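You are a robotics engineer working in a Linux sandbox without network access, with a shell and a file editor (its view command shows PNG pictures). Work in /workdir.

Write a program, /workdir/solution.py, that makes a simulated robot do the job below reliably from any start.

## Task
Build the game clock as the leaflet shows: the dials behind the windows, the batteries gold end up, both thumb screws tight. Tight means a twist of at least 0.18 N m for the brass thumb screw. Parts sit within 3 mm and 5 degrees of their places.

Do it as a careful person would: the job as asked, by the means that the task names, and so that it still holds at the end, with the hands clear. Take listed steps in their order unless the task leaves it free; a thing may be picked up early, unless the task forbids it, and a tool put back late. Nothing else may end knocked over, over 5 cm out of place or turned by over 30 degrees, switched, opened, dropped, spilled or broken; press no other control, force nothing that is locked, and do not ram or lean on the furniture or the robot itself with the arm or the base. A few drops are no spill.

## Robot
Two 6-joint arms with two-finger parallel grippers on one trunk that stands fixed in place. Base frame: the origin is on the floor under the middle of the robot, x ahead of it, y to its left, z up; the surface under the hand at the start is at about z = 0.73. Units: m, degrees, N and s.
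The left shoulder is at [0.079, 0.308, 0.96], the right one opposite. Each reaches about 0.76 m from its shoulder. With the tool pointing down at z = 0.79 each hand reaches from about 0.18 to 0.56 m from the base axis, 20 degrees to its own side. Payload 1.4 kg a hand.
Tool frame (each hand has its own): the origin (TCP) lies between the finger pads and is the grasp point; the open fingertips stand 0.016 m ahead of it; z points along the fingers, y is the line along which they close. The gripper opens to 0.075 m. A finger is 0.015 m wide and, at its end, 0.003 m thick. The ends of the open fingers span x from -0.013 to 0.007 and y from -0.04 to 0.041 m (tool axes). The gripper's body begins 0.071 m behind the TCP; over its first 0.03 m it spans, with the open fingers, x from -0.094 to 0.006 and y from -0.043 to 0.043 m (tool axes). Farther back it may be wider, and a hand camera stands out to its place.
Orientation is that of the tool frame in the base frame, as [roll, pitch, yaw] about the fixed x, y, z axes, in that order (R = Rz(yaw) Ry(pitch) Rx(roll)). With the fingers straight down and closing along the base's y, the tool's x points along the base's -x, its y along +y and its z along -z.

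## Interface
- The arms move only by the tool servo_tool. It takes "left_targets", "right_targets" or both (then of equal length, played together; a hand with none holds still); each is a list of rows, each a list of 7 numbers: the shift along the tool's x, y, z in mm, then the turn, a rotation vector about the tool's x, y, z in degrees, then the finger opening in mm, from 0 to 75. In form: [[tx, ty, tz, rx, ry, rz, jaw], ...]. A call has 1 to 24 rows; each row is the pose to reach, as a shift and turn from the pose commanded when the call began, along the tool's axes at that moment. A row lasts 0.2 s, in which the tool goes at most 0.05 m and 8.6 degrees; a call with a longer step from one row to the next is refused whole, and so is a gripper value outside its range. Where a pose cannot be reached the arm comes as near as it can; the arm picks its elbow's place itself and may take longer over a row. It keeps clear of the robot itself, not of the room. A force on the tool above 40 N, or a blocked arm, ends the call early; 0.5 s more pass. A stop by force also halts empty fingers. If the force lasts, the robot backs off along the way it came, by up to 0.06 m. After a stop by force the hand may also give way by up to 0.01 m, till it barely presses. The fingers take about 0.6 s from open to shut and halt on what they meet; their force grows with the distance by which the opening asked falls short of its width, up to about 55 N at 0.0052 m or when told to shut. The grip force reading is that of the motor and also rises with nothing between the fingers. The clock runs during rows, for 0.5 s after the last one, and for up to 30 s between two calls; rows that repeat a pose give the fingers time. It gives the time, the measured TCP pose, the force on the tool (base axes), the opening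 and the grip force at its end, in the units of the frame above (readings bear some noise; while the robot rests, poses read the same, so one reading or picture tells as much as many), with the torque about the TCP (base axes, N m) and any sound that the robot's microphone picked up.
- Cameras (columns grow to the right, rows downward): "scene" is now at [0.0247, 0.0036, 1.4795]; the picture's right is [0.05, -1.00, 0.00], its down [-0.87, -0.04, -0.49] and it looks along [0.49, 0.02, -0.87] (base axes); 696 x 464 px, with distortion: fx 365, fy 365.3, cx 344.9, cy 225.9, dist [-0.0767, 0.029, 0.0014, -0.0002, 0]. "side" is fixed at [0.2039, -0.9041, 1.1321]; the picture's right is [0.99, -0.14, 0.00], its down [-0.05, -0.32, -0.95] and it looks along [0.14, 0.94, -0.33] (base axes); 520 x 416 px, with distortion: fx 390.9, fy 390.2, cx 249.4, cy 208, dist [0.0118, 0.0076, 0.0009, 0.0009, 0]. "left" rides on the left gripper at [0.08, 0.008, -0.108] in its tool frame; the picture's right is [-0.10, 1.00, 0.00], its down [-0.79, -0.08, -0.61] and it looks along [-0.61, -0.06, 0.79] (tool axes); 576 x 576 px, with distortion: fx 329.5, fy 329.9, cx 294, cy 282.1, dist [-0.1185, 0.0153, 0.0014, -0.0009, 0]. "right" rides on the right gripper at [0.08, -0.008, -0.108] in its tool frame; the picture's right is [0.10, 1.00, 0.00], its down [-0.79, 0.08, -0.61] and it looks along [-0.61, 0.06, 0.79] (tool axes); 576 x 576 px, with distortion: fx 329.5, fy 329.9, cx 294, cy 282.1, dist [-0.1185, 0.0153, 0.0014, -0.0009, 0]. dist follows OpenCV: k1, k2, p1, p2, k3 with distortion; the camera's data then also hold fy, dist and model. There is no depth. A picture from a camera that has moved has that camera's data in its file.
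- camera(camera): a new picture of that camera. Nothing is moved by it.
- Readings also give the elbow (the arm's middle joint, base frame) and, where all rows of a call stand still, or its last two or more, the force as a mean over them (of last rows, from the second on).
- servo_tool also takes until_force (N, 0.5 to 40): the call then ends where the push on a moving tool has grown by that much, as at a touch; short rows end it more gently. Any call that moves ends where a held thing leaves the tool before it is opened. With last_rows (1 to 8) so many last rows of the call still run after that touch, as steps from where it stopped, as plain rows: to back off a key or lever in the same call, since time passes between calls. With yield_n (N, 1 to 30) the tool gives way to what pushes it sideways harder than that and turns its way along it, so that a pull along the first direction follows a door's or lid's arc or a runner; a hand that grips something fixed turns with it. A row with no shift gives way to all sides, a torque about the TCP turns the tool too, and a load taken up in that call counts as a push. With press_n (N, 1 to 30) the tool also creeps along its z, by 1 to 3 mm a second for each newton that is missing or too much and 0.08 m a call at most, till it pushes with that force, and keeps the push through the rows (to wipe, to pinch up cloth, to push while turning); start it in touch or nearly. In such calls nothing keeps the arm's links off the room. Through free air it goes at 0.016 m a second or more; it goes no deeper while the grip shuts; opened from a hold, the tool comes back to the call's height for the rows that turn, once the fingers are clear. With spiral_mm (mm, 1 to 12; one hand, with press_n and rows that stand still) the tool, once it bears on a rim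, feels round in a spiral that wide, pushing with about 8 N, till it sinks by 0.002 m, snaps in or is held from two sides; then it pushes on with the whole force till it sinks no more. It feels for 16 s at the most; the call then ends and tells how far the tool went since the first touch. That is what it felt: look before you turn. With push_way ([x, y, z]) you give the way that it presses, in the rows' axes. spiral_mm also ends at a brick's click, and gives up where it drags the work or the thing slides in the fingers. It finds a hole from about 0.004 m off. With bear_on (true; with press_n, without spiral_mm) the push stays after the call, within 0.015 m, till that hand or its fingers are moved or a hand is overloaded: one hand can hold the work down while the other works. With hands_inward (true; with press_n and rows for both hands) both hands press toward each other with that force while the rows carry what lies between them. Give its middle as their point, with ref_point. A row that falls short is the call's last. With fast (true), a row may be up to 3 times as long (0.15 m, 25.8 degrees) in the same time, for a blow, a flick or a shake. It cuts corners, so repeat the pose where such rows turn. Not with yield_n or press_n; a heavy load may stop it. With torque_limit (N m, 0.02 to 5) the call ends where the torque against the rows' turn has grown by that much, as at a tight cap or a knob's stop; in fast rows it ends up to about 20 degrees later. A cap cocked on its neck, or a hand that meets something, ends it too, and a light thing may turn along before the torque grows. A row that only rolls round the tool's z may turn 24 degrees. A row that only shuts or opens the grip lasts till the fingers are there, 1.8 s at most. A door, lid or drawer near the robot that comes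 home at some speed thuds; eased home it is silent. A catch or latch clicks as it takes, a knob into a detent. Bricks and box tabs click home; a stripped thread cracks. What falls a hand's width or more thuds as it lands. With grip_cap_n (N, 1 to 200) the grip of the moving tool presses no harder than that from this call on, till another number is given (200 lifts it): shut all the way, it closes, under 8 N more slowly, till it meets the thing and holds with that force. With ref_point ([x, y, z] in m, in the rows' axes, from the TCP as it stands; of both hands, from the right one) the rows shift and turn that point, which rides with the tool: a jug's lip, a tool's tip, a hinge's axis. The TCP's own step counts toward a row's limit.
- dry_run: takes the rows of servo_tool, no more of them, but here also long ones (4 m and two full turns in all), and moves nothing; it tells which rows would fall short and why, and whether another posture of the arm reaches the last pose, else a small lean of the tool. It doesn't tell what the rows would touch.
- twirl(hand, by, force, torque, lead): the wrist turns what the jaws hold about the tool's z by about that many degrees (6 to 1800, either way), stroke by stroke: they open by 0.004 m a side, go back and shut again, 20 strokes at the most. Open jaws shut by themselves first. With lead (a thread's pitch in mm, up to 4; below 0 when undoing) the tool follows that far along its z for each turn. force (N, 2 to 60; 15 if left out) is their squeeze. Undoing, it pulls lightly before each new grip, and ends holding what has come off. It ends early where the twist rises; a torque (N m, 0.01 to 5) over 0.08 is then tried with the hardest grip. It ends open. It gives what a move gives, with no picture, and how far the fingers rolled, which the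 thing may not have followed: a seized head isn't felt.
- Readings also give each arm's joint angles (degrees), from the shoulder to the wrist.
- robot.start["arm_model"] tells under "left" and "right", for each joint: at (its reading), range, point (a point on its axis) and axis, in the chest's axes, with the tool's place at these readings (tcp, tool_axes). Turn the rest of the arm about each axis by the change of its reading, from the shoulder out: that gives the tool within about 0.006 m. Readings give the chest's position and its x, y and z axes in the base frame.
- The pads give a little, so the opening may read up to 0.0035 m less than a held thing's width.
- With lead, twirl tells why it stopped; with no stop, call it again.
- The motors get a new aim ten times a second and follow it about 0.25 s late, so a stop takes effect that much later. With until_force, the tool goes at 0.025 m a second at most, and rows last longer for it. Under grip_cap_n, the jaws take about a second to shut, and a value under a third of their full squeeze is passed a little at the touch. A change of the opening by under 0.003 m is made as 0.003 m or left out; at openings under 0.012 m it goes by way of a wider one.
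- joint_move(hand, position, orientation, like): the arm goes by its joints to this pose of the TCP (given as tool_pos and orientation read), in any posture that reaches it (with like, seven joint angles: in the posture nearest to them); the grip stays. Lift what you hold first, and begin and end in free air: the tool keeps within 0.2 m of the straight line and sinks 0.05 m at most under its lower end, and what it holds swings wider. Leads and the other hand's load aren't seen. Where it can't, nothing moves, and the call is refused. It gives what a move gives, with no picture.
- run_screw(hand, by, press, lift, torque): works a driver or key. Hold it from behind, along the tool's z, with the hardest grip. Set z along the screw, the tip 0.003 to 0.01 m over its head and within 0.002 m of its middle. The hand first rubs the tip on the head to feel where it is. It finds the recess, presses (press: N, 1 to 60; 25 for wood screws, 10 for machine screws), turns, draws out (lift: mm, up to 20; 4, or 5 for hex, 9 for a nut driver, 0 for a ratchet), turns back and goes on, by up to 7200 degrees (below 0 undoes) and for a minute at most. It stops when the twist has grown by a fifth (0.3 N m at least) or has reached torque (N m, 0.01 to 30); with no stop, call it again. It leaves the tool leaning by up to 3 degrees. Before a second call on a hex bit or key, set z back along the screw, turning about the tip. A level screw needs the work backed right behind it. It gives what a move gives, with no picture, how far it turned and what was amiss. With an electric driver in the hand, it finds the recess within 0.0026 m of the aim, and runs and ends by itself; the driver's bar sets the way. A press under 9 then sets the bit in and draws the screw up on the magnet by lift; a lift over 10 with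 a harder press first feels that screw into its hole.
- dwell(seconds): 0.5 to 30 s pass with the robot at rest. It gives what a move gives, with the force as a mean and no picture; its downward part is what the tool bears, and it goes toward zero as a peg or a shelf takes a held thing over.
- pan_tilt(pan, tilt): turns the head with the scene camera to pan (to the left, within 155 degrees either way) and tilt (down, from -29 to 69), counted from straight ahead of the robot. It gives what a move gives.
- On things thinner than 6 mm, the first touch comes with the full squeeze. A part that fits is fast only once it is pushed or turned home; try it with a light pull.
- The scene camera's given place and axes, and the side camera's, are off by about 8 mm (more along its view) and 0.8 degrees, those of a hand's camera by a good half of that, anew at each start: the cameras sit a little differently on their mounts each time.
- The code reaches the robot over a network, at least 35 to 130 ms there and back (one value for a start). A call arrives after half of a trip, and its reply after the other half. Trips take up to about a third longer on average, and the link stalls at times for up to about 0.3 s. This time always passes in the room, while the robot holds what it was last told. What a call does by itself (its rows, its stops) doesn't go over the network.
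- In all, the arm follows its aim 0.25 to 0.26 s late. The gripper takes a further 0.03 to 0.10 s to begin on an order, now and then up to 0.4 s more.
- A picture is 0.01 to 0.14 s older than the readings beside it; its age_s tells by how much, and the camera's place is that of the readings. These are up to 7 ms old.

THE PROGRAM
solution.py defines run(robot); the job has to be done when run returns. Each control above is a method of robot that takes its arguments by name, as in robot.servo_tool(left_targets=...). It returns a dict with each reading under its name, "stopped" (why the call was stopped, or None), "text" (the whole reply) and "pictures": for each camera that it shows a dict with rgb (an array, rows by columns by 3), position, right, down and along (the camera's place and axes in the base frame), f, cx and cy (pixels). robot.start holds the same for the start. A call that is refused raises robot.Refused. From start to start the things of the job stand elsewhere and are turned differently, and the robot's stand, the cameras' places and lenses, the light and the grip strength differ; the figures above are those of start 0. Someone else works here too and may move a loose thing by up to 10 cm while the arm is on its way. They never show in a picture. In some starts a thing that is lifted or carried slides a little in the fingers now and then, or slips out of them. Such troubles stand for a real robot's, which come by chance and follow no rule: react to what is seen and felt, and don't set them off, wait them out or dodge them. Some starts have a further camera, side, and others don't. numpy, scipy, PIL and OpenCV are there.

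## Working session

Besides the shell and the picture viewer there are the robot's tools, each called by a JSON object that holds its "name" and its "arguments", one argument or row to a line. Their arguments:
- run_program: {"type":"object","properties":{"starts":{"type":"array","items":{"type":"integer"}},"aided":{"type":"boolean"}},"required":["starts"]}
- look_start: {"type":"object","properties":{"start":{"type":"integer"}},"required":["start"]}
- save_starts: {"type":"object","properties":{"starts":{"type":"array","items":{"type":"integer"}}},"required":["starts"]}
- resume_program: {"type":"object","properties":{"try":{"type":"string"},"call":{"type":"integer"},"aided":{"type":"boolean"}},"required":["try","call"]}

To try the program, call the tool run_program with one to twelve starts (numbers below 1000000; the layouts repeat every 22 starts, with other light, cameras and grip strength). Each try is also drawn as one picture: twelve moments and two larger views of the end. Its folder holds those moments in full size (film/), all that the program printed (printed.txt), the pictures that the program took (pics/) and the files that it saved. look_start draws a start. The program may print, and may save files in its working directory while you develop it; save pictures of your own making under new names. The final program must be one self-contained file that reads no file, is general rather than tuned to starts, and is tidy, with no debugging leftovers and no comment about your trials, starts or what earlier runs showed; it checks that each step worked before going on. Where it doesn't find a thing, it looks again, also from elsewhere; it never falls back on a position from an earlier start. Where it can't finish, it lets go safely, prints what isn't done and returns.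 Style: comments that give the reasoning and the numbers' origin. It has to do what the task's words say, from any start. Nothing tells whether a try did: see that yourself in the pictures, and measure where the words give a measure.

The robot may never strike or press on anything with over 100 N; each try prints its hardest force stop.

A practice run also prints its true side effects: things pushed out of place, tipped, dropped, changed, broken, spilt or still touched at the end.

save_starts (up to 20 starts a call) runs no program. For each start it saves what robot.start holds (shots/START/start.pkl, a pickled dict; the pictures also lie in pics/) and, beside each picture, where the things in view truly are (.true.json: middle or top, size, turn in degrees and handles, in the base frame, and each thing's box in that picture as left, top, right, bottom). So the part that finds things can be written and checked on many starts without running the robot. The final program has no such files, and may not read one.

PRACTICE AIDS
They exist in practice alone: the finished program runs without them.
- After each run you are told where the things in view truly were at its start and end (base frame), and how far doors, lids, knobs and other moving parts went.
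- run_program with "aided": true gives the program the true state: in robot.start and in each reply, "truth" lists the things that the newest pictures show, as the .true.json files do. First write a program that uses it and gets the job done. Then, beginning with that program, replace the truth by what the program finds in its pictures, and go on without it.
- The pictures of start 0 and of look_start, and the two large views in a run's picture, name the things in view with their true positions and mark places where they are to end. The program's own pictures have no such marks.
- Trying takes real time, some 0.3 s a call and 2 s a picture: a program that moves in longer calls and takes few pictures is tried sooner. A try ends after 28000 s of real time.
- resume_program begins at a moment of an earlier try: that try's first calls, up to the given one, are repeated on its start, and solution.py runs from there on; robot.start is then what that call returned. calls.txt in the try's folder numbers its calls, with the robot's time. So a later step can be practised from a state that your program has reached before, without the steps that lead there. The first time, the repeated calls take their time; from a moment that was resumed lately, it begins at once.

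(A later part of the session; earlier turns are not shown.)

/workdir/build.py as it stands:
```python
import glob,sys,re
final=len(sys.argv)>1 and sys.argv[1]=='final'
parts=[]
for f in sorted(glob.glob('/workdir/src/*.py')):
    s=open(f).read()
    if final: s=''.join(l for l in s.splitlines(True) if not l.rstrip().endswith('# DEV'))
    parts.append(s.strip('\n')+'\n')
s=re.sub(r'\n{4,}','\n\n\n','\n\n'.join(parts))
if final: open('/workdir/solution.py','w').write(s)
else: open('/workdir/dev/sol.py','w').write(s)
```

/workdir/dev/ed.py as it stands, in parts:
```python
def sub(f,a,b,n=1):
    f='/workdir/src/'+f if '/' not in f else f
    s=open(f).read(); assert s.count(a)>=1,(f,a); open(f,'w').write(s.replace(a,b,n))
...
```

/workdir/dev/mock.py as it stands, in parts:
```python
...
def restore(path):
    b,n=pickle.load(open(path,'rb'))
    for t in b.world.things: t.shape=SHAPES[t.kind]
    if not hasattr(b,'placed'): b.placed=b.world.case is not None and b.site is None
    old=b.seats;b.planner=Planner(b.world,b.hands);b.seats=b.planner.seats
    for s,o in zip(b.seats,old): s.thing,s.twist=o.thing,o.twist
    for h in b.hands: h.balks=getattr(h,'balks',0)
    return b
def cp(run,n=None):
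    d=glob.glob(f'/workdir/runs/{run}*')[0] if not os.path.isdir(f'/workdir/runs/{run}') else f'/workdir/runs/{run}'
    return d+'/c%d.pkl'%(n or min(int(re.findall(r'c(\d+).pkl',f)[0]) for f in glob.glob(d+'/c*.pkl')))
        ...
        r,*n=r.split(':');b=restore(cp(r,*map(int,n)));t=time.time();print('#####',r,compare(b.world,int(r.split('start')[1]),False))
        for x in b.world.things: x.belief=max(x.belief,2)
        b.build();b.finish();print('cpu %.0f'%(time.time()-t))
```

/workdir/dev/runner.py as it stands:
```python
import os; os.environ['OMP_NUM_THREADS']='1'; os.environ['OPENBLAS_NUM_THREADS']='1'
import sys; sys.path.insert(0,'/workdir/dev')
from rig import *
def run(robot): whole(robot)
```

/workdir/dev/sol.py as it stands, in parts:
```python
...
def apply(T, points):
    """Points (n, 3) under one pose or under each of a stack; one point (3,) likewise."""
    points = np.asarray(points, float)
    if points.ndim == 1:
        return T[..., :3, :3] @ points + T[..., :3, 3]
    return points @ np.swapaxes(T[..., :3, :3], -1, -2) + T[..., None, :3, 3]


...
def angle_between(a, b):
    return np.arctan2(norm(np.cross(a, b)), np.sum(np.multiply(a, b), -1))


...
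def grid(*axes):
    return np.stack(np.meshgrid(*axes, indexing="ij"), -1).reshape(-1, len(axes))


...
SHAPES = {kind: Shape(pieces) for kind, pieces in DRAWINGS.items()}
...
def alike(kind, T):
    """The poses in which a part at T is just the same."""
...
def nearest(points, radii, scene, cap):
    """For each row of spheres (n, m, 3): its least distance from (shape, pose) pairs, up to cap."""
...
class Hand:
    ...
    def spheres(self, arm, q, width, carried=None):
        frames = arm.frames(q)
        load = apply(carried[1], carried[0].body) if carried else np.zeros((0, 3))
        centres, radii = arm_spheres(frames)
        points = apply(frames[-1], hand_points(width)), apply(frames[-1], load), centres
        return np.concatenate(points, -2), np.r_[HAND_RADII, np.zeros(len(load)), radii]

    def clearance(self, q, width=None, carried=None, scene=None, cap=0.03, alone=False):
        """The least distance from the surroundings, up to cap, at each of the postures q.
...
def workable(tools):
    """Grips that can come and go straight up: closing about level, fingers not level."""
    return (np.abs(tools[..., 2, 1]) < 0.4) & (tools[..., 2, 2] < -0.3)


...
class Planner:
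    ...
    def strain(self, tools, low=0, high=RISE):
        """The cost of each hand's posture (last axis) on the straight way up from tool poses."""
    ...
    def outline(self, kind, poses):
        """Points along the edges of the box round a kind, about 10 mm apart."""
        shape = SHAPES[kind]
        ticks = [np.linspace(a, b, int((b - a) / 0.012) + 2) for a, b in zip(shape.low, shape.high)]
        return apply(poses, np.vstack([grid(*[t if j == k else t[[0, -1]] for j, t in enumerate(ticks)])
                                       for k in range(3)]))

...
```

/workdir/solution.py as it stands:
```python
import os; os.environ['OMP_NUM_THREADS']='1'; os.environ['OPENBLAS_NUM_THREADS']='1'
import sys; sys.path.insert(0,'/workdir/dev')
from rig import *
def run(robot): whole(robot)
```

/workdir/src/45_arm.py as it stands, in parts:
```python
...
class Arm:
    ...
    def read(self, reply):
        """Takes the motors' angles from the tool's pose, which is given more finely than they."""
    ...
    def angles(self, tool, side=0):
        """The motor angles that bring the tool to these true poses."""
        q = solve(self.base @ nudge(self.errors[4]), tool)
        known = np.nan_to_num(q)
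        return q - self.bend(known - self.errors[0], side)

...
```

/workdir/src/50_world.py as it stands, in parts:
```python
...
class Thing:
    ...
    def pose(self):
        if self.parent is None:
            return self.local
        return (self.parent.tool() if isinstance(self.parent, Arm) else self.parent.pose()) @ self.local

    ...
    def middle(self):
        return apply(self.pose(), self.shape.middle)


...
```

```bash
cd /workdir/dev; python - <<'E'
from ed import *
sub('75_planning','''        """Points along the edges of the box round a kind, about 10 mm apart."""
        shape = SHAPES[kind]
        ticks = [np.linspace(a, b, int((b - a) / 0.012) + 2) for a, b in zip(shape.low, shape.high)]
        return apply(poses, np.vstack([grid(*[t if j == k else t[[0, -1]] for j, t in enumerate(ticks)])
                                       for k in range(3)]))''','''        """Points about 10 mm apart along the edges of the box round a kind, and along its floor."""
        shape = SHAPES[kind]
        ticks = [np.linspace(a, b, int((b - a) / 0.012) + 2) for a, b in zip(shape.low, shape.high)]
        edges = [grid(*[t if j == k else t[[0, -1]] for j, t in enumerate(ticks)]) for k in range(3)]
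        return apply(poses, np.vstack(edges + [grid(ticks[0], shape.middle[1:2], shape.low[2:])]))''')
E
cat ed.py; cat layouts.py | head -30; cd ..; python build.py; cd dev; (python mock.py 032_start9 > /tmp/m9.txt 2>&1 &) ; python mock.py 032_start8 | tail -40; cat /tmp/m9.txt | tail -40
```

```text
def sub(f,a,b,n=1):
    f='/workdir/src/'+f if '/' not in f else f
    s=open(f).read(); assert s.count(a)>=1,(f,a); open(f,'w').write(s.replace(a,b,n))
def between(f,a,b,new):
    """replaces from a up to (not including) b; b=None: to the end"""
    f='/workdir/src/'+f if '/' not in f else f
    s=open(f).read(); i=s.index(a); j=s.index(b,i+1) if b else len(s); open(f,'w').write(s[:i]+new+s[j:])
import json,numpy as np,pickle
SHORT={'wooden clock case':'case','clear dial pane':'pane','clock movement':'movement','blue battery':'battery','black clock plunger':'black','white clock plunger':'white','orange rocker bar':'rocker','wooden clock top':'top','brass thumb screw':'screw','small parts holder':'holder','rocker rest':'rest','pane holder':'stand'}
def layout(s):
    d={}
    for st in [s%22,s%22+22,s%22+44]:
        for c in ['scene','left','right','side']:
            try: t=json.load(open(f'/workdir/shots/{st}/pics/000_{c}.true.json'))
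            except: continue
            for th in t['things']:
                if th['name'] not in SHORT: continue
                k=SHORT[th['name']]
                if not any(kk[0]==k and np.linalg.norm(np.subtract(kk[1],th['centre']))<0.01 for kk in d): d[(k,tuple(th['centre']))]=th
    return sorted([(k[0],np.array(k[1]),th['yaw'],th['tilt']) for k,th in d.items()],key=lambda t:t[0])
##### 032_start8 []
case left cost 4.5 None tilt 50/50 skew 0 t 189.1
case left cost 0.0 0 tilt 0/0 skew 0 t 213.5
pane left cost 0.8 0 tilt 1/0 skew 0 t 234.50000000000003
movement left cost 0.0 0 tilt 0/0 skew 0 t 271.50000000000006
movement right cost 0.4 0 tilt 10/10 skew 0 t 215.5
rocker right cost 0.6 0 tilt 0/0 skew 0 t 249.5
battery left cost 1.6 8 tilt 40/40 skew 0 t 312.10000000000014
battery left cost 1.6 18 tilt 20/20 skew 0 t 338.3000000000002
top right cost 0.1 0 tilt 10/10 skew 0 t 278.90000000000003
black plunger left cost 0.0 11 tilt 0/0 skew 0 t 367.70000000000016
white plunger right cost 0.0 16 tilt 0/0 skew 0 t 305.3000000000001
screw left cost 0.5 8 tilt 36/30 skew 0 t 398.9000000000002
Trouble: there is no way to bring the screw to its place.
Trouble: there is no way to bring the screw to its place.
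Trouble: there is no way to bring the screw to its place.
Trouble: there is no way to bring the screw to its place.
Trouble: there is no way to bring the screw to its place.
Giving up on the screw (part 11).
Not done: the screw is not in; a screw is not tight
cpu 13Traceback (most recent call last):
  File "<stdin>", line 2, in <module>
  File "/workdir/dev/ed.py", line 3, in sub
    s=open(f).read(); assert s.count(a)>=1,(f,a); open(f,'w').write(s.replace(a,b,n))
      ~~~~^^^
FileNotFoundError: [Errno 2] No such file or directory: '/workdir/src/75_planning'
```

View /workdir/v/lay.png

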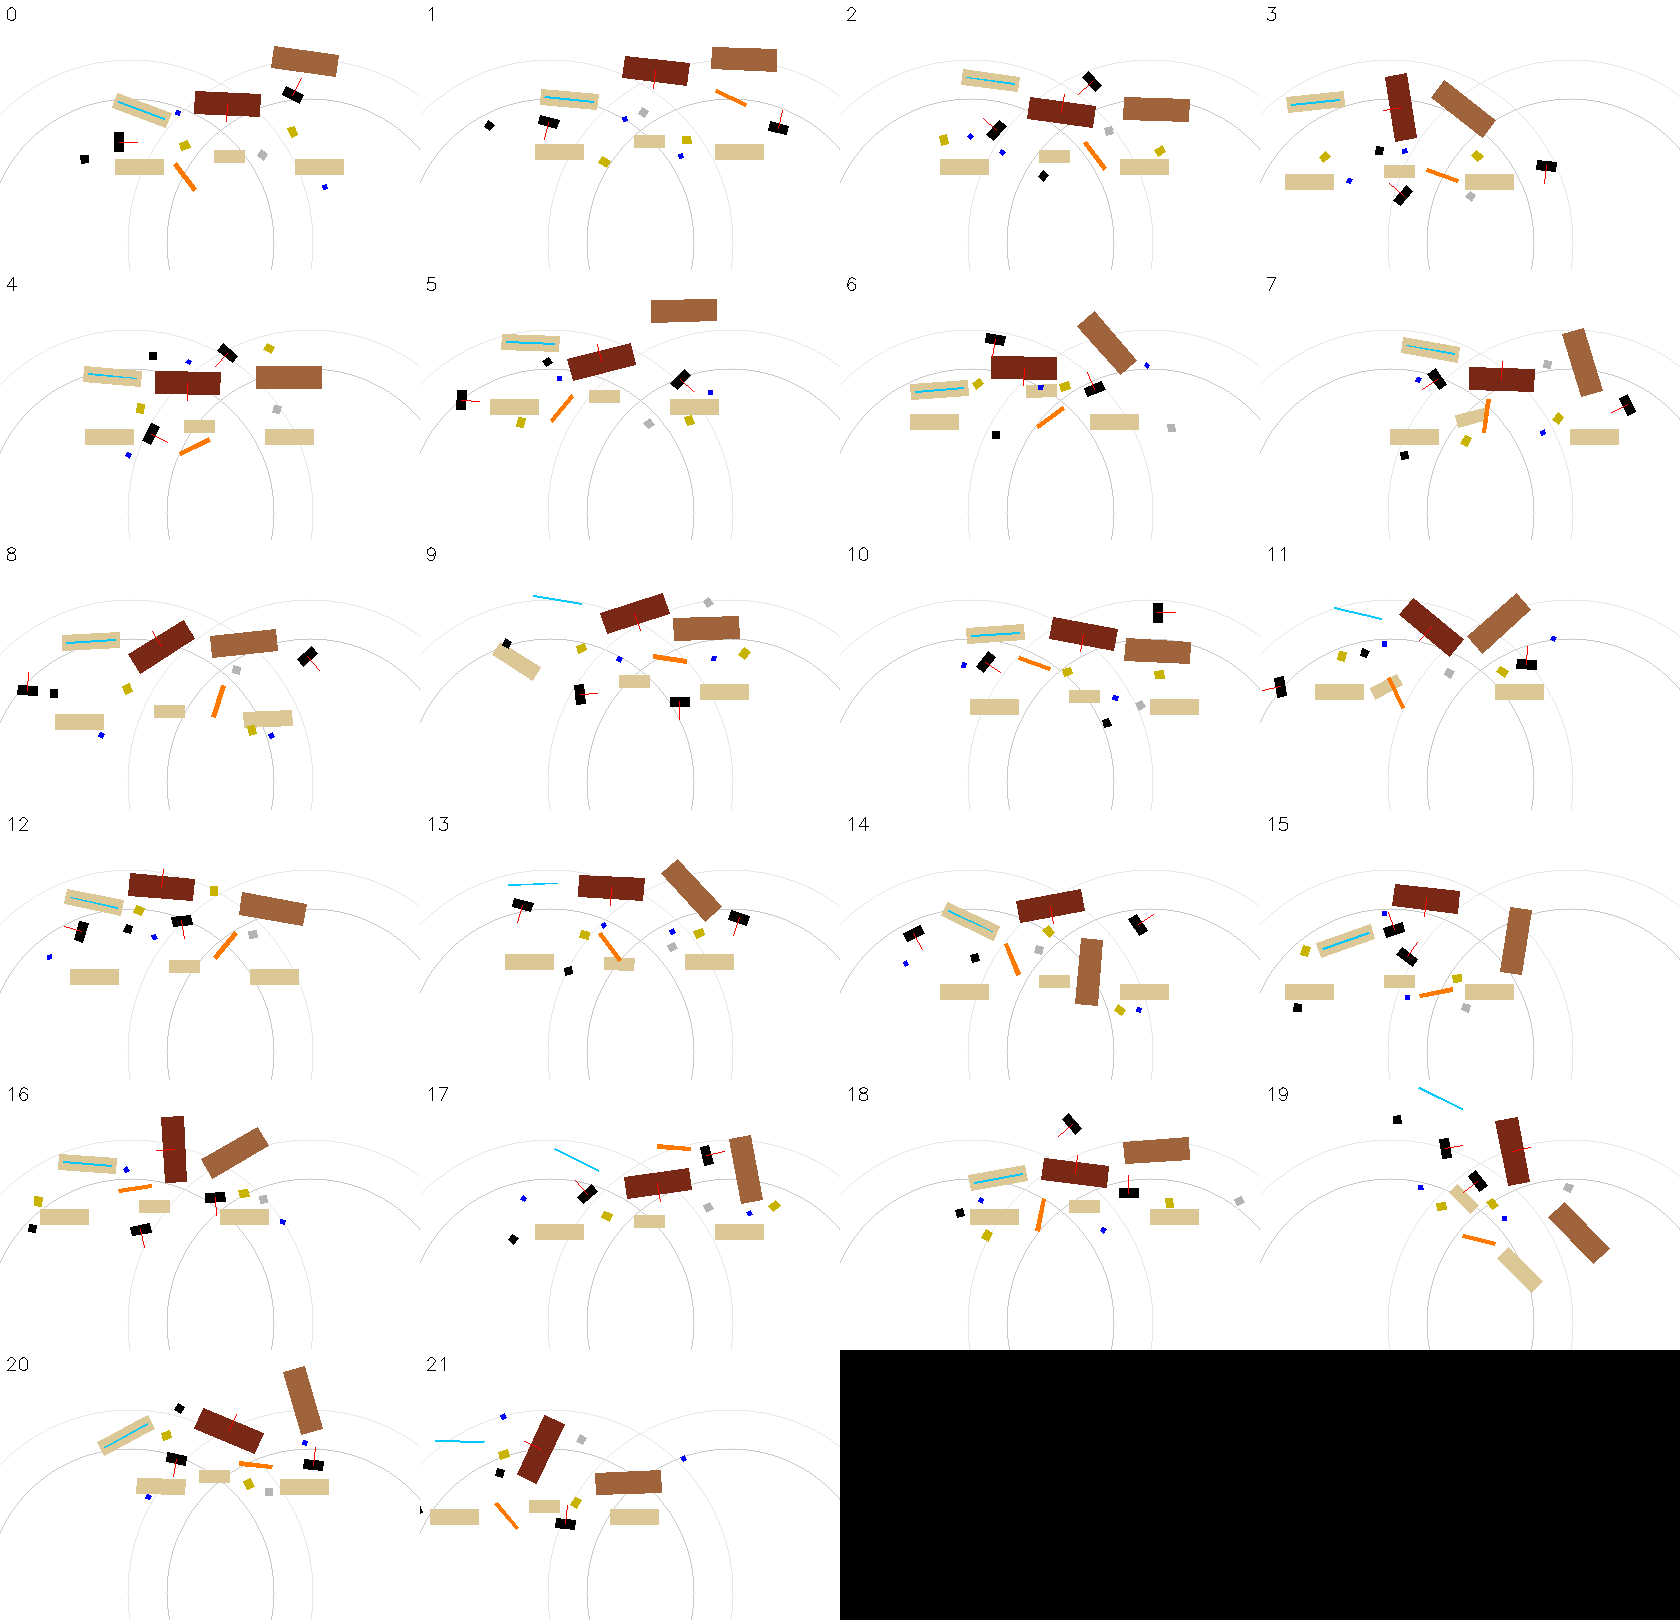

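```bash
cd /workdir/dev; cat > ed.py <<'E'
import glob
def _f(f): return glob.glob('/workdir/src/'+f+'*')[0] if '/' not in f else f
def sub(f,a,b,n=1):
    f=_f(f)
    s=open(f).read(); assert s.count(a)>=1,(f,a); open(f,'w').write(s.replace(a,b,n))
def between(f,a,b,new):
    """replaces from a up to (not including) b; b=None: to the end"""
    f=_f(f)
    s=open(f).read(); i=s.index(a); j=s.index(b,i+1) if b else len(s); open(f,'w').write(s[:i]+new+s[j:])
E
python - <<'E'
from ed import *
sub('75','''        """Points along the edges of the box round a kind, about 10 mm apart."""
        shape = SHAPES[kind]
        ticks = [np.linspace(a, b, int((b - a) / 0.012) + 2) for a, b in zip(shape.low, shape.high)]
        return apply(poses, np.vstack([grid(*[t if j == k else t[[0, -1]] for j, t in enumerate(ticks)])
                                       for k in range(3)]))''','''        """Points about 10 mm apart along the edges of the box round a kind, and along its floor."""
        shape = SHAPES[kind]
        ticks = [np.linspace(a, b, int((b - a) / 0.012) + 2) for a, b in zip(shape.low, shape.high)]
        edges = [grid(*[t if j == k else t[[0, -1]] for j, t in enumerate(ticks)]) for k in range(3)]
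        return apply(poses, np.vstack(edges + [grid(ticks[0], shape.middle[1:2], shape.low[2:])]))''')
E
cd ..; python build.py; cd dev; cat rr.py | head -50; grep -n "^==\|^site" ../runs/032_start8/log.txt | head -8;  grep -n "^==\|^site" ../runs/032_start9/log.txt | head -8; cat ../src/20_kinematics.py; cat ../src/55_ground.py
```

```text
"""reading and replaying rec.pkl"""
import os; os.environ['OMP_NUM_THREADS']='1'; os.environ['OPENBLAS_NUM_THREADS']='1'
import pickle,glob
from rp import *
def load(run):
    d=(glob.glob(f'/workdir/runs/{run}')+glob.glob(f'/workdir/runs/{run}*'))[0];f=open(d+'/rec.pkl','rb');L=[]
    while True:
        try: L.append(pickle.load(f))
        except (EOFError,pickle.UnpicklingError): return L
def pic(p): return dict(p,rgb=cv2.imdecode(p['rgb'],1))
def play(run,each=None,log=False,limit=999,L=None):
    L=L or load(run);w=World(L[0][1]);n=0
    if log: w.note=lambda arm,view,k,f,tag:f and print('     %s %s sc %.2f sup %.2f ag %.2f sp %.2f sh %.2f'%(k,tag,f.score,f.support,f.agree,f.spill,f.share))
    for x in L:
        if x[0]=='read':
            for a in w.arms: q=a.q;a.read(x[1]);w.moved(a,norm(a.q-q))
        if x[0]=='look':
            a=w.arms[x[1]=='right'];p=pic(x[2])
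            for b,s in zip(w.arms,x[3]): b.side=s
            if log: print('view',n)
            v=w.digest(a,p);n+=1
            if each: each(w,a,v,p)
            if n>=limit: break
    return w
def gmap(w):
    g=w.ground;im=np.zeros(g.SIZE+(3,),np.uint8);im[g.room>0]=(60,60,60);im[g.inside>0]=(0,90,90);im[g.bare>0]=(0,160,160);im[(g.strange>0)&(g.bare==0)]+=np.uint8((90,0,0));im[g.free<0,2]=220
    im=cv2.resize(im,None,fx=3,fy=3,interpolation=0)
    for t in w.things:
        p=(apply(t.pose(),t.shape.body)[:,1::-1]-g.CORNER[::-1])/g.CELL*3+1
        cv2.polylines(im,[cv2.convexHull(p.astype(np.int32))],True,(255,255,0))
    return np.ascontiguousarray(im[::-1,::-1])
18:== finding the case | call 100 look 26 t 210 cpu 34
20:== choosing its place | call 100 look 26 t 210 cpu 34
21:site (array([0.22, 0.06]), 90, []) [34.6 34.6 55.8]
22:== moving the case | call 100 look 26 t 210 cpu 43
34:== moving the case | call 127 look 32 t 263 cpu 46
46:== the pane (part 1) | call 151 look 38 t 300 cpu 48
63:== the movement (part 2) | call 179 look 45 t 353 cpu 53
79:== the movement (part 3) | call 210 look 53 t 407 cpu 58
18:== finding the case | call 51 look 14 t 106 cpu 20
20:== choosing its place | call 51 look 14 t 106 cpu 20
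21:site (array([ 0.36, -0.08]), -75, ['movement']) [21.  21.  98.7]
22:== moving the case | call 51 look 14 t 106 cpu 29
34:== moving the case | call 77 look 20 t 162 cpu 34
45:== putting down the case | call 97 look 25 t 194 cpu 36
49:== putting down the case | call 101 look 26 t 202 cpu 36
51:== putting down the case | call 101 look 26 t 202 cpu 36
# ----------------------------------------------------------------------------- kinematics
# The chain of robot.start["arm_model"], restated with zero angles where the upper arm stands
# upright, the forearm level and the fingers point down.

UPPER_ARM, FOREARM, WRIST_DROP = 0.264, np.array([0.245, 0, 0.06]), 0.074
JOINTS = (((0, 0, 0), Z), ((0.02, 0, 0), Y), (UPPER_ARM * Z, Y), (FOREARM, Y),
          (-WRIST_DROP * Z, X), ((0, 0, 0), Z))
FLANGE = pose(np.diag([-1.0, 1, -1]), (-0.044, 0, -0.1663))
LOW = np.array([-148, -88, -88, -178, -88, -118]) * DEG
HIGH = np.array([173, 118, 85, -2, 88, 118]) * DEG


def chain(base, q):
    """The frames of the six joints and of the tool, for joint angles (..., 6)."""
    frames = [base]
    for j, (offset, axis) in enumerate(JOINTS):
        frames.append(frames[-1] @ pose(about(axis, q[..., j]), offset))
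    return frames[1:] + [frames[-1] @ FLANGE]


def solve(base, tool):
    """Joint angles (elbow up) for tool poses; NaN where the arm is too short."""
    wrist = inv(base) @ tool @ inv(FLANGE)
    p = wrist[..., :3, 3]
    q1 = np.arctan2(p[..., 1], p[..., 0])
    R = about(Z, -q1) @ wrist[..., :3, :3]
    pitch = np.arctan2(R[..., 0, 2], R[..., 2, 2])
    out = np.hypot(p[..., 0], p[..., 1]) - JOINTS[1][0][0] + WRIST_DROP * np.sin(pitch)
    up = p[..., 2] + WRIST_DROP * np.cos(pitch)
    fore = norm(FOREARM)
    cosine = (out ** 2 + up ** 2 - UPPER_ARM ** 2 - fore ** 2) / (2 * UPPER_ARM * fore)
    bend = np.arccos(np.where(np.abs(cosine) <= 1, cosine, np.nan))
    q2 = np.arctan2(out, up) - np.arctan2(fore * np.sin(bend), UPPER_ARM + fore * np.cos(bend))
    q3 = bend - np.arctan2(FOREARM[0], FOREARM[2])
    return np.stack([q1, q2, q3, pitch - q2 - q3, -np.arcsin(np.clip(R[..., 1, 2], -1, 1)),
                     np.arctan2(R[..., 1, 0], R[..., 1, 1])], -1)


def jacobian(frames):
    """Motion of the tool per joint, as (velocity of the base origin, spin) in base axes."""
    axes = np.stack([F[..., :3, :3] @ axis for F, (_, axis) in zip(frames, JOINTS)], -2)
    points = np.stack([F[..., :3, 3] for F in frames[:6]], -2)
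    return np.swapaxes(np.concatenate([np.cross(points, axes), axes], -1), -1, -2)


def levers(frames, point, force):
    """The torque on each joint of a force that acts at a point."""
    return np.einsum("...ij,...i->...j", jacobian(frames),
                     np.concatenate([np.broadcast_to(force, point.shape), np.cross(point, force)], -1))


def room(q):
    """How far the joints are from their limits; the elbow's limit is the stretched arm."""
    stretch = q[..., 2] + np.arctan2(FOREARM[0], FOREARM[2])
    least = np.minimum(np.minimum(q - LOW, HIGH - q).min(-1), stretch - 12 * DEG)
    return np.nan_to_num(least, nan=-1.0)
class Ground:
    """A map of the table in 1 cm cells: where its top was seen, and where something unknown."""
    CELL, CORNER, SIZE = 0.01, np.array([-0.2, -1.2]), (140, 240)

    def __init__(self, arms):
        cells = self.CORNER + grid(*map(np.arange, self.SIZE)) * self.CELL
        self.points = np.c_[cells, np.full(len(cells), TABLE)]
        self.reach = np.min([norm(cells - arm.base[:2, 3]) for arm in arms], 0).reshape(self.SIZE)
        self.bare, self.strange, self.under = np.zeros((3, *self.SIZE), np.uint8)
        # Where the arms stand at the start, and round their feet, there is no wall.
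        self.stood = np.zeros(self.SIZE, bool)
        for arm in arms:
            for centre, radius in [*zip(*arm_spheres(arm.frames())), (arm.base[:3, 3], 0.15),
                                   (arm.camera()[:3, 3], 0.02), (arm.tool()[:3, 3], 0.04)]:
                self.stood |= (norm(cells - centre[:2]) < radius + 0.02).reshape(self.SIZE)
        self.settle()

    def record(self, labels, lens, camera, things):
        """labels: a picture's, with the known things blanked. things: those just seen."""
        seen = apply(inv(camera), self.points)
        label = np.where(norm(seen) < 0.8, lookup(labels, lens.project(seen)), UNSEEN).reshape(self.SIZE)
        self.bare |= label == COLOURS.index("table")
        self.strange += (label != COLOURS.index("table")) & (label != UNSEEN) & (self.strange < 2)
        for thing in things:
            cells = (apply(thing.pose(), thing.shape.body)[:, 1::-1] - self.CORNER[::-1]) / self.CELL
            cv2.fillConvexPoly(self.under, cv2.convexHull(cells.round().astype(np.int32)), 1)
        self.settle()

    def settle(self):
        """Works out how far each cell lies inside the table, from walls and from the unknown.

        A room is convex, so there is no wall within the hull of all that is known to be free.
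        The leaflet stands behind the parts, 0.3 m high. So beyond the near half metre, a low
        hand keeps to where table or a part was seen, or to gaps in that under 9 cm wide.
        """
        def hull(mask):
            filled = np.zeros(self.SIZE, np.uint8)
            if mask.any():
                cv2.fillConvexPoly(filled, cv2.convexHull(cv2.findNonZero(mask)), 1)
            return filled

        def opened(mask, size):
            return cv2.morphologyEx(mask.astype(np.uint8), cv2.MORPH_OPEN, np.ones((size, size)))

        top, unknown = hull(opened(self.bare, 3)), 1 - (self.bare | self.under)
        tall = cv2.dilate(opened(unknown, 9), np.ones((5, 5))) & unknown & (self.reach > 0.52)
        self.inside, self.room, self.free, self.apart = (
            cv2.distanceTransform(a, cv2.DIST_L2, 5) * self.CELL - self.CELL
            for a in (top, hull(top | self.stood), 1 - tall, 1 - opened(unknown, 3)))

    def at(self, layer, points):
        return lookup(layer, (points[..., 1::-1] - self.CORNER[::-1]) / self.CELL)
```

```bash
cd /workdir/dev; python - <<'E'
from ed import *
sub('./mock.py',"""        for x in b.world.things: x.belief=max(x.belief,2)""","""        for x in b.world.things: x.belief=max(x.belief,2)
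        if not n: b.site,b.placed=None,False""")
E
(python mock.py 032_start9 > /tmp/m9.txt 2>&1 &) ; python mock.py 032_start8 | tail -40; sleep 5; cat /tmp/m9.txt | tail -40
```

```text
##### 032_start8 []
site (array([0.3 , 0.06]), 15, ['rocker']) [ 92.6  90.2 108.8]
rocker right cost 5.5 None tilt 0/0 skew 0 t 209.9
case left cost 0.0 0 tilt 50/50 skew 0 t 189.1
pane left cost 0.8 0 tilt 1/0 skew 0 t 216.1
movement left cost 0.0 0 tilt 0/0 skew 0 t 252.3
movement right cost 0.2 0 tilt 10/10 skew 0 t 238.9
rocker right cost 0.6 0 tilt 0/0 skew 0 t 270.09999999999997
battery left cost 1.4 18 tilt 40/40 skew 0 t 294.1000000000001
battery left cost 1.9 14 tilt 20/20 skew 0 t 320.70000000000016
top right cost 0.1 0 tilt 10/10 skew 0 t 295.50000000000006
black plunger left cost 0.0 0 tilt 0/0 skew 0 t 349.50000000000017
white plunger left cost 0.0 0 tilt 0/0 skew 0 t 373.5000000000002
screw left cost 0.8 15 tilt 26/40 skew 0 t 393.9000000000002
Trouble: there is no way to bring the screw to its place.
Trouble: there is no way to bring the screw to its place.
Trouble: there is no way to bring the screw to its place.
Trouble: there is no way to bring the screw to its place.
Trouble: there is no way to bring the screw to its place.
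Giving up on the screw (part 11).
Not done: the screw is not in; a screw is not tight
cpu 34
##### 032_start9 ['black plunger [ 1.8  1.7 -2.6] yaw 0.0 tilt -1.1 b3', 'FALSE pane holder [0.67 0.28 0.74] b4']
site (array([0.36, 0.2 ]), -75, ['movement']) [24.8 24.8 98.7]
movement left cost 4.0 None tilt 10/10 skew 0 t 105.8
case right cost 0.0 0 tilt 50/50 skew 0 t 84.2
pane left cost 7.4 0 tilt 60/60 skew 22 t 137.8
movement left cost 0.0 0 tilt 0/0 skew 0 t 172.60000000000002
movement left cost 0.7 0 tilt 20/20 skew 0 t 204.79999999999998
rocker left cost 1.8 0 tilt 30/30 skew 0 t 235.79999999999998
battery left cost 0.5 6 tilt 0/0 skew 0 t 258.2
battery right cost 1.1 6 tilt 40/40 skew 0 t 117.39999999999998
top right cost 1.6 0 tilt 40/40 skew 0 t 145.2
black plunger left cost 0.3 0 tilt 7/10 skew 0 t 287.4
white plunger right cost 0.8 6 tilt 40/40 skew 0 t 174.0
screw right cost 1.2 8 tilt 16/50 skew 0 t 198.4
screw left cost 2.0 2 tilt 7/60 skew 0 t 315.0
twirl left tilt 0 stroke 150 t 336.8
twirl left tilt 0 stroke 150 t 360.0
The clock is built; its screws took 0.43 and 0.43 N m.
cpu 17
```

```bash
cd /workdir/dev; cat > why.py <<'E'
"""why.py run[:call] kind : why a thing has no grip"""
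from mock import *
def why(b,t,gone=()):
    p=b.planner;g=p.grips[t.kind];poses=alike(t.kind,t.pose());tools=poses[:,None]@g.approach
    ok=workable(tools);T=tools[ok];W=np.broadcast_to(g.opening,ok.shape)[ok];st=p.strain(T)
    print(t.kind,np.round(t.middle()*1000),'axis',np.round(t.pose()[:3,2],2),'workable',ok.sum(),'reach',np.isfinite(st).sum(0))
    for h,hand in enumerate(b.hands):
        s=np.isfinite(st[:,h])
        if not s.any(): continue
        q=hand.arm.angles(T[s]);base=hand.clearance(q,W[s],scene=[],cap=.012,alone=True)
        pts,rad=hand.spheres(hand.arm,q,W[s])
        D={o.kind+'%d'%i:nearest(pts,rad,[(o.shape,o.pose())],.012) for i,o in enumerate(b.world.things) if o is not t and o.kind not in gone}
        tot=np.min([base]+list(D.values()),0)
        for i in np.argsort(-tot)[:4]:
            print('  ',hand.arm.name,'tilt %.0f close.z %.2f base %.1f'%(angle_between(T[s][i,:3,2],-Z)/DEG,T[s][i,2,1],base[i]*1000),{k:round(v[i]*1000,1) for k,v in D.items() if v[i]<.005})
if __name__=='__main__':
    r,*n=sys.argv[1].split(':');b=restore(cp(r,*map(int,n)))
    for t in b.world.things:
        if t.kind==sys.argv[2]: why(b,t,sys.argv[3:])
        elif t.kind in('holder',): print(t.kind,np.round(t.middle()*1000),np.round(t.pose()[:3,0],2))
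E
python why.py 032_start8 screw battery; python why.py 032_start5 top
```

```text
holder [255. 468. 741.] [-0.01 -1.   -0.  ]
screw [363. 306. 738.] axis [-0.   -0.91  0.41] workable 168 reach [138  14]
   left tilt 6 close.z 0.00 base 12.0 {}
   left tilt 4 close.z 0.00 base 12.0 {}
   left tilt 14 close.z 0.00 base 12.0 {}
   left tilt 24 close.z 0.00 base 11.8 {}
   right tilt 47 close.z -0.24 base 4.8 {}
   right tilt 47 close.z -0.24 base 3.1 {}
   right tilt 56 close.z 0.24 base -9.5 {'case10': np.float64(-7.3)}
   right tilt 56 close.z -0.24 base -9.5 {}
holder [ 258. -161.  741.] [ 0.04 -1.    0.  ]
screw [ 221. -108.  739.] axis [-0.31 -0.88  0.37] workable 172 reach [32 38]
   left tilt 19 close.z -0.24 base 4.9 {'holder8': np.float64(-9.2)}
   left tilt 14 close.z -0.24 base 4.3 {'holder8': np.float64(-9.2)}
   left tilt 12 close.z -0.00 base -7.5 {'holder8': np.float64(-9.4)}
   left tilt 54 close.z 0.24 base -9.7 {'holder8': np.float64(-9.4), 'rocker13': np.float64(0.3)}
   right tilt 35 close.z -0.24 base -6.5 {'holder8': np.float64(-8.6)}
   right tilt 12 close.z 0.00 base 11.9 {'holder8': np.float64(-9.3)}
   right tilt 8 close.z 0.00 base -4.0 {'holder8': np.float64(-9.3)}
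   right tilt 44 close.z -0.24 base -8.4 {'holder8': np.float64(-9.3)}
holder [ 415. -158.  741.] [-0.06  1.    0.  ]
holder [378. 441. 741.] [ 0.06 -1.   -0.  ]
top [ 734. -105.  744.] axis [-0. -0.  1.] workable 100 reach [0 0]
```

```bash
cd /workdir; python build.py; cp dev/runner.py solution.py; df -h . | tail -1; du -sh runs
```

```text
/dev/vda        252G  9.7G   72G  12% /
7.7G	runs
```

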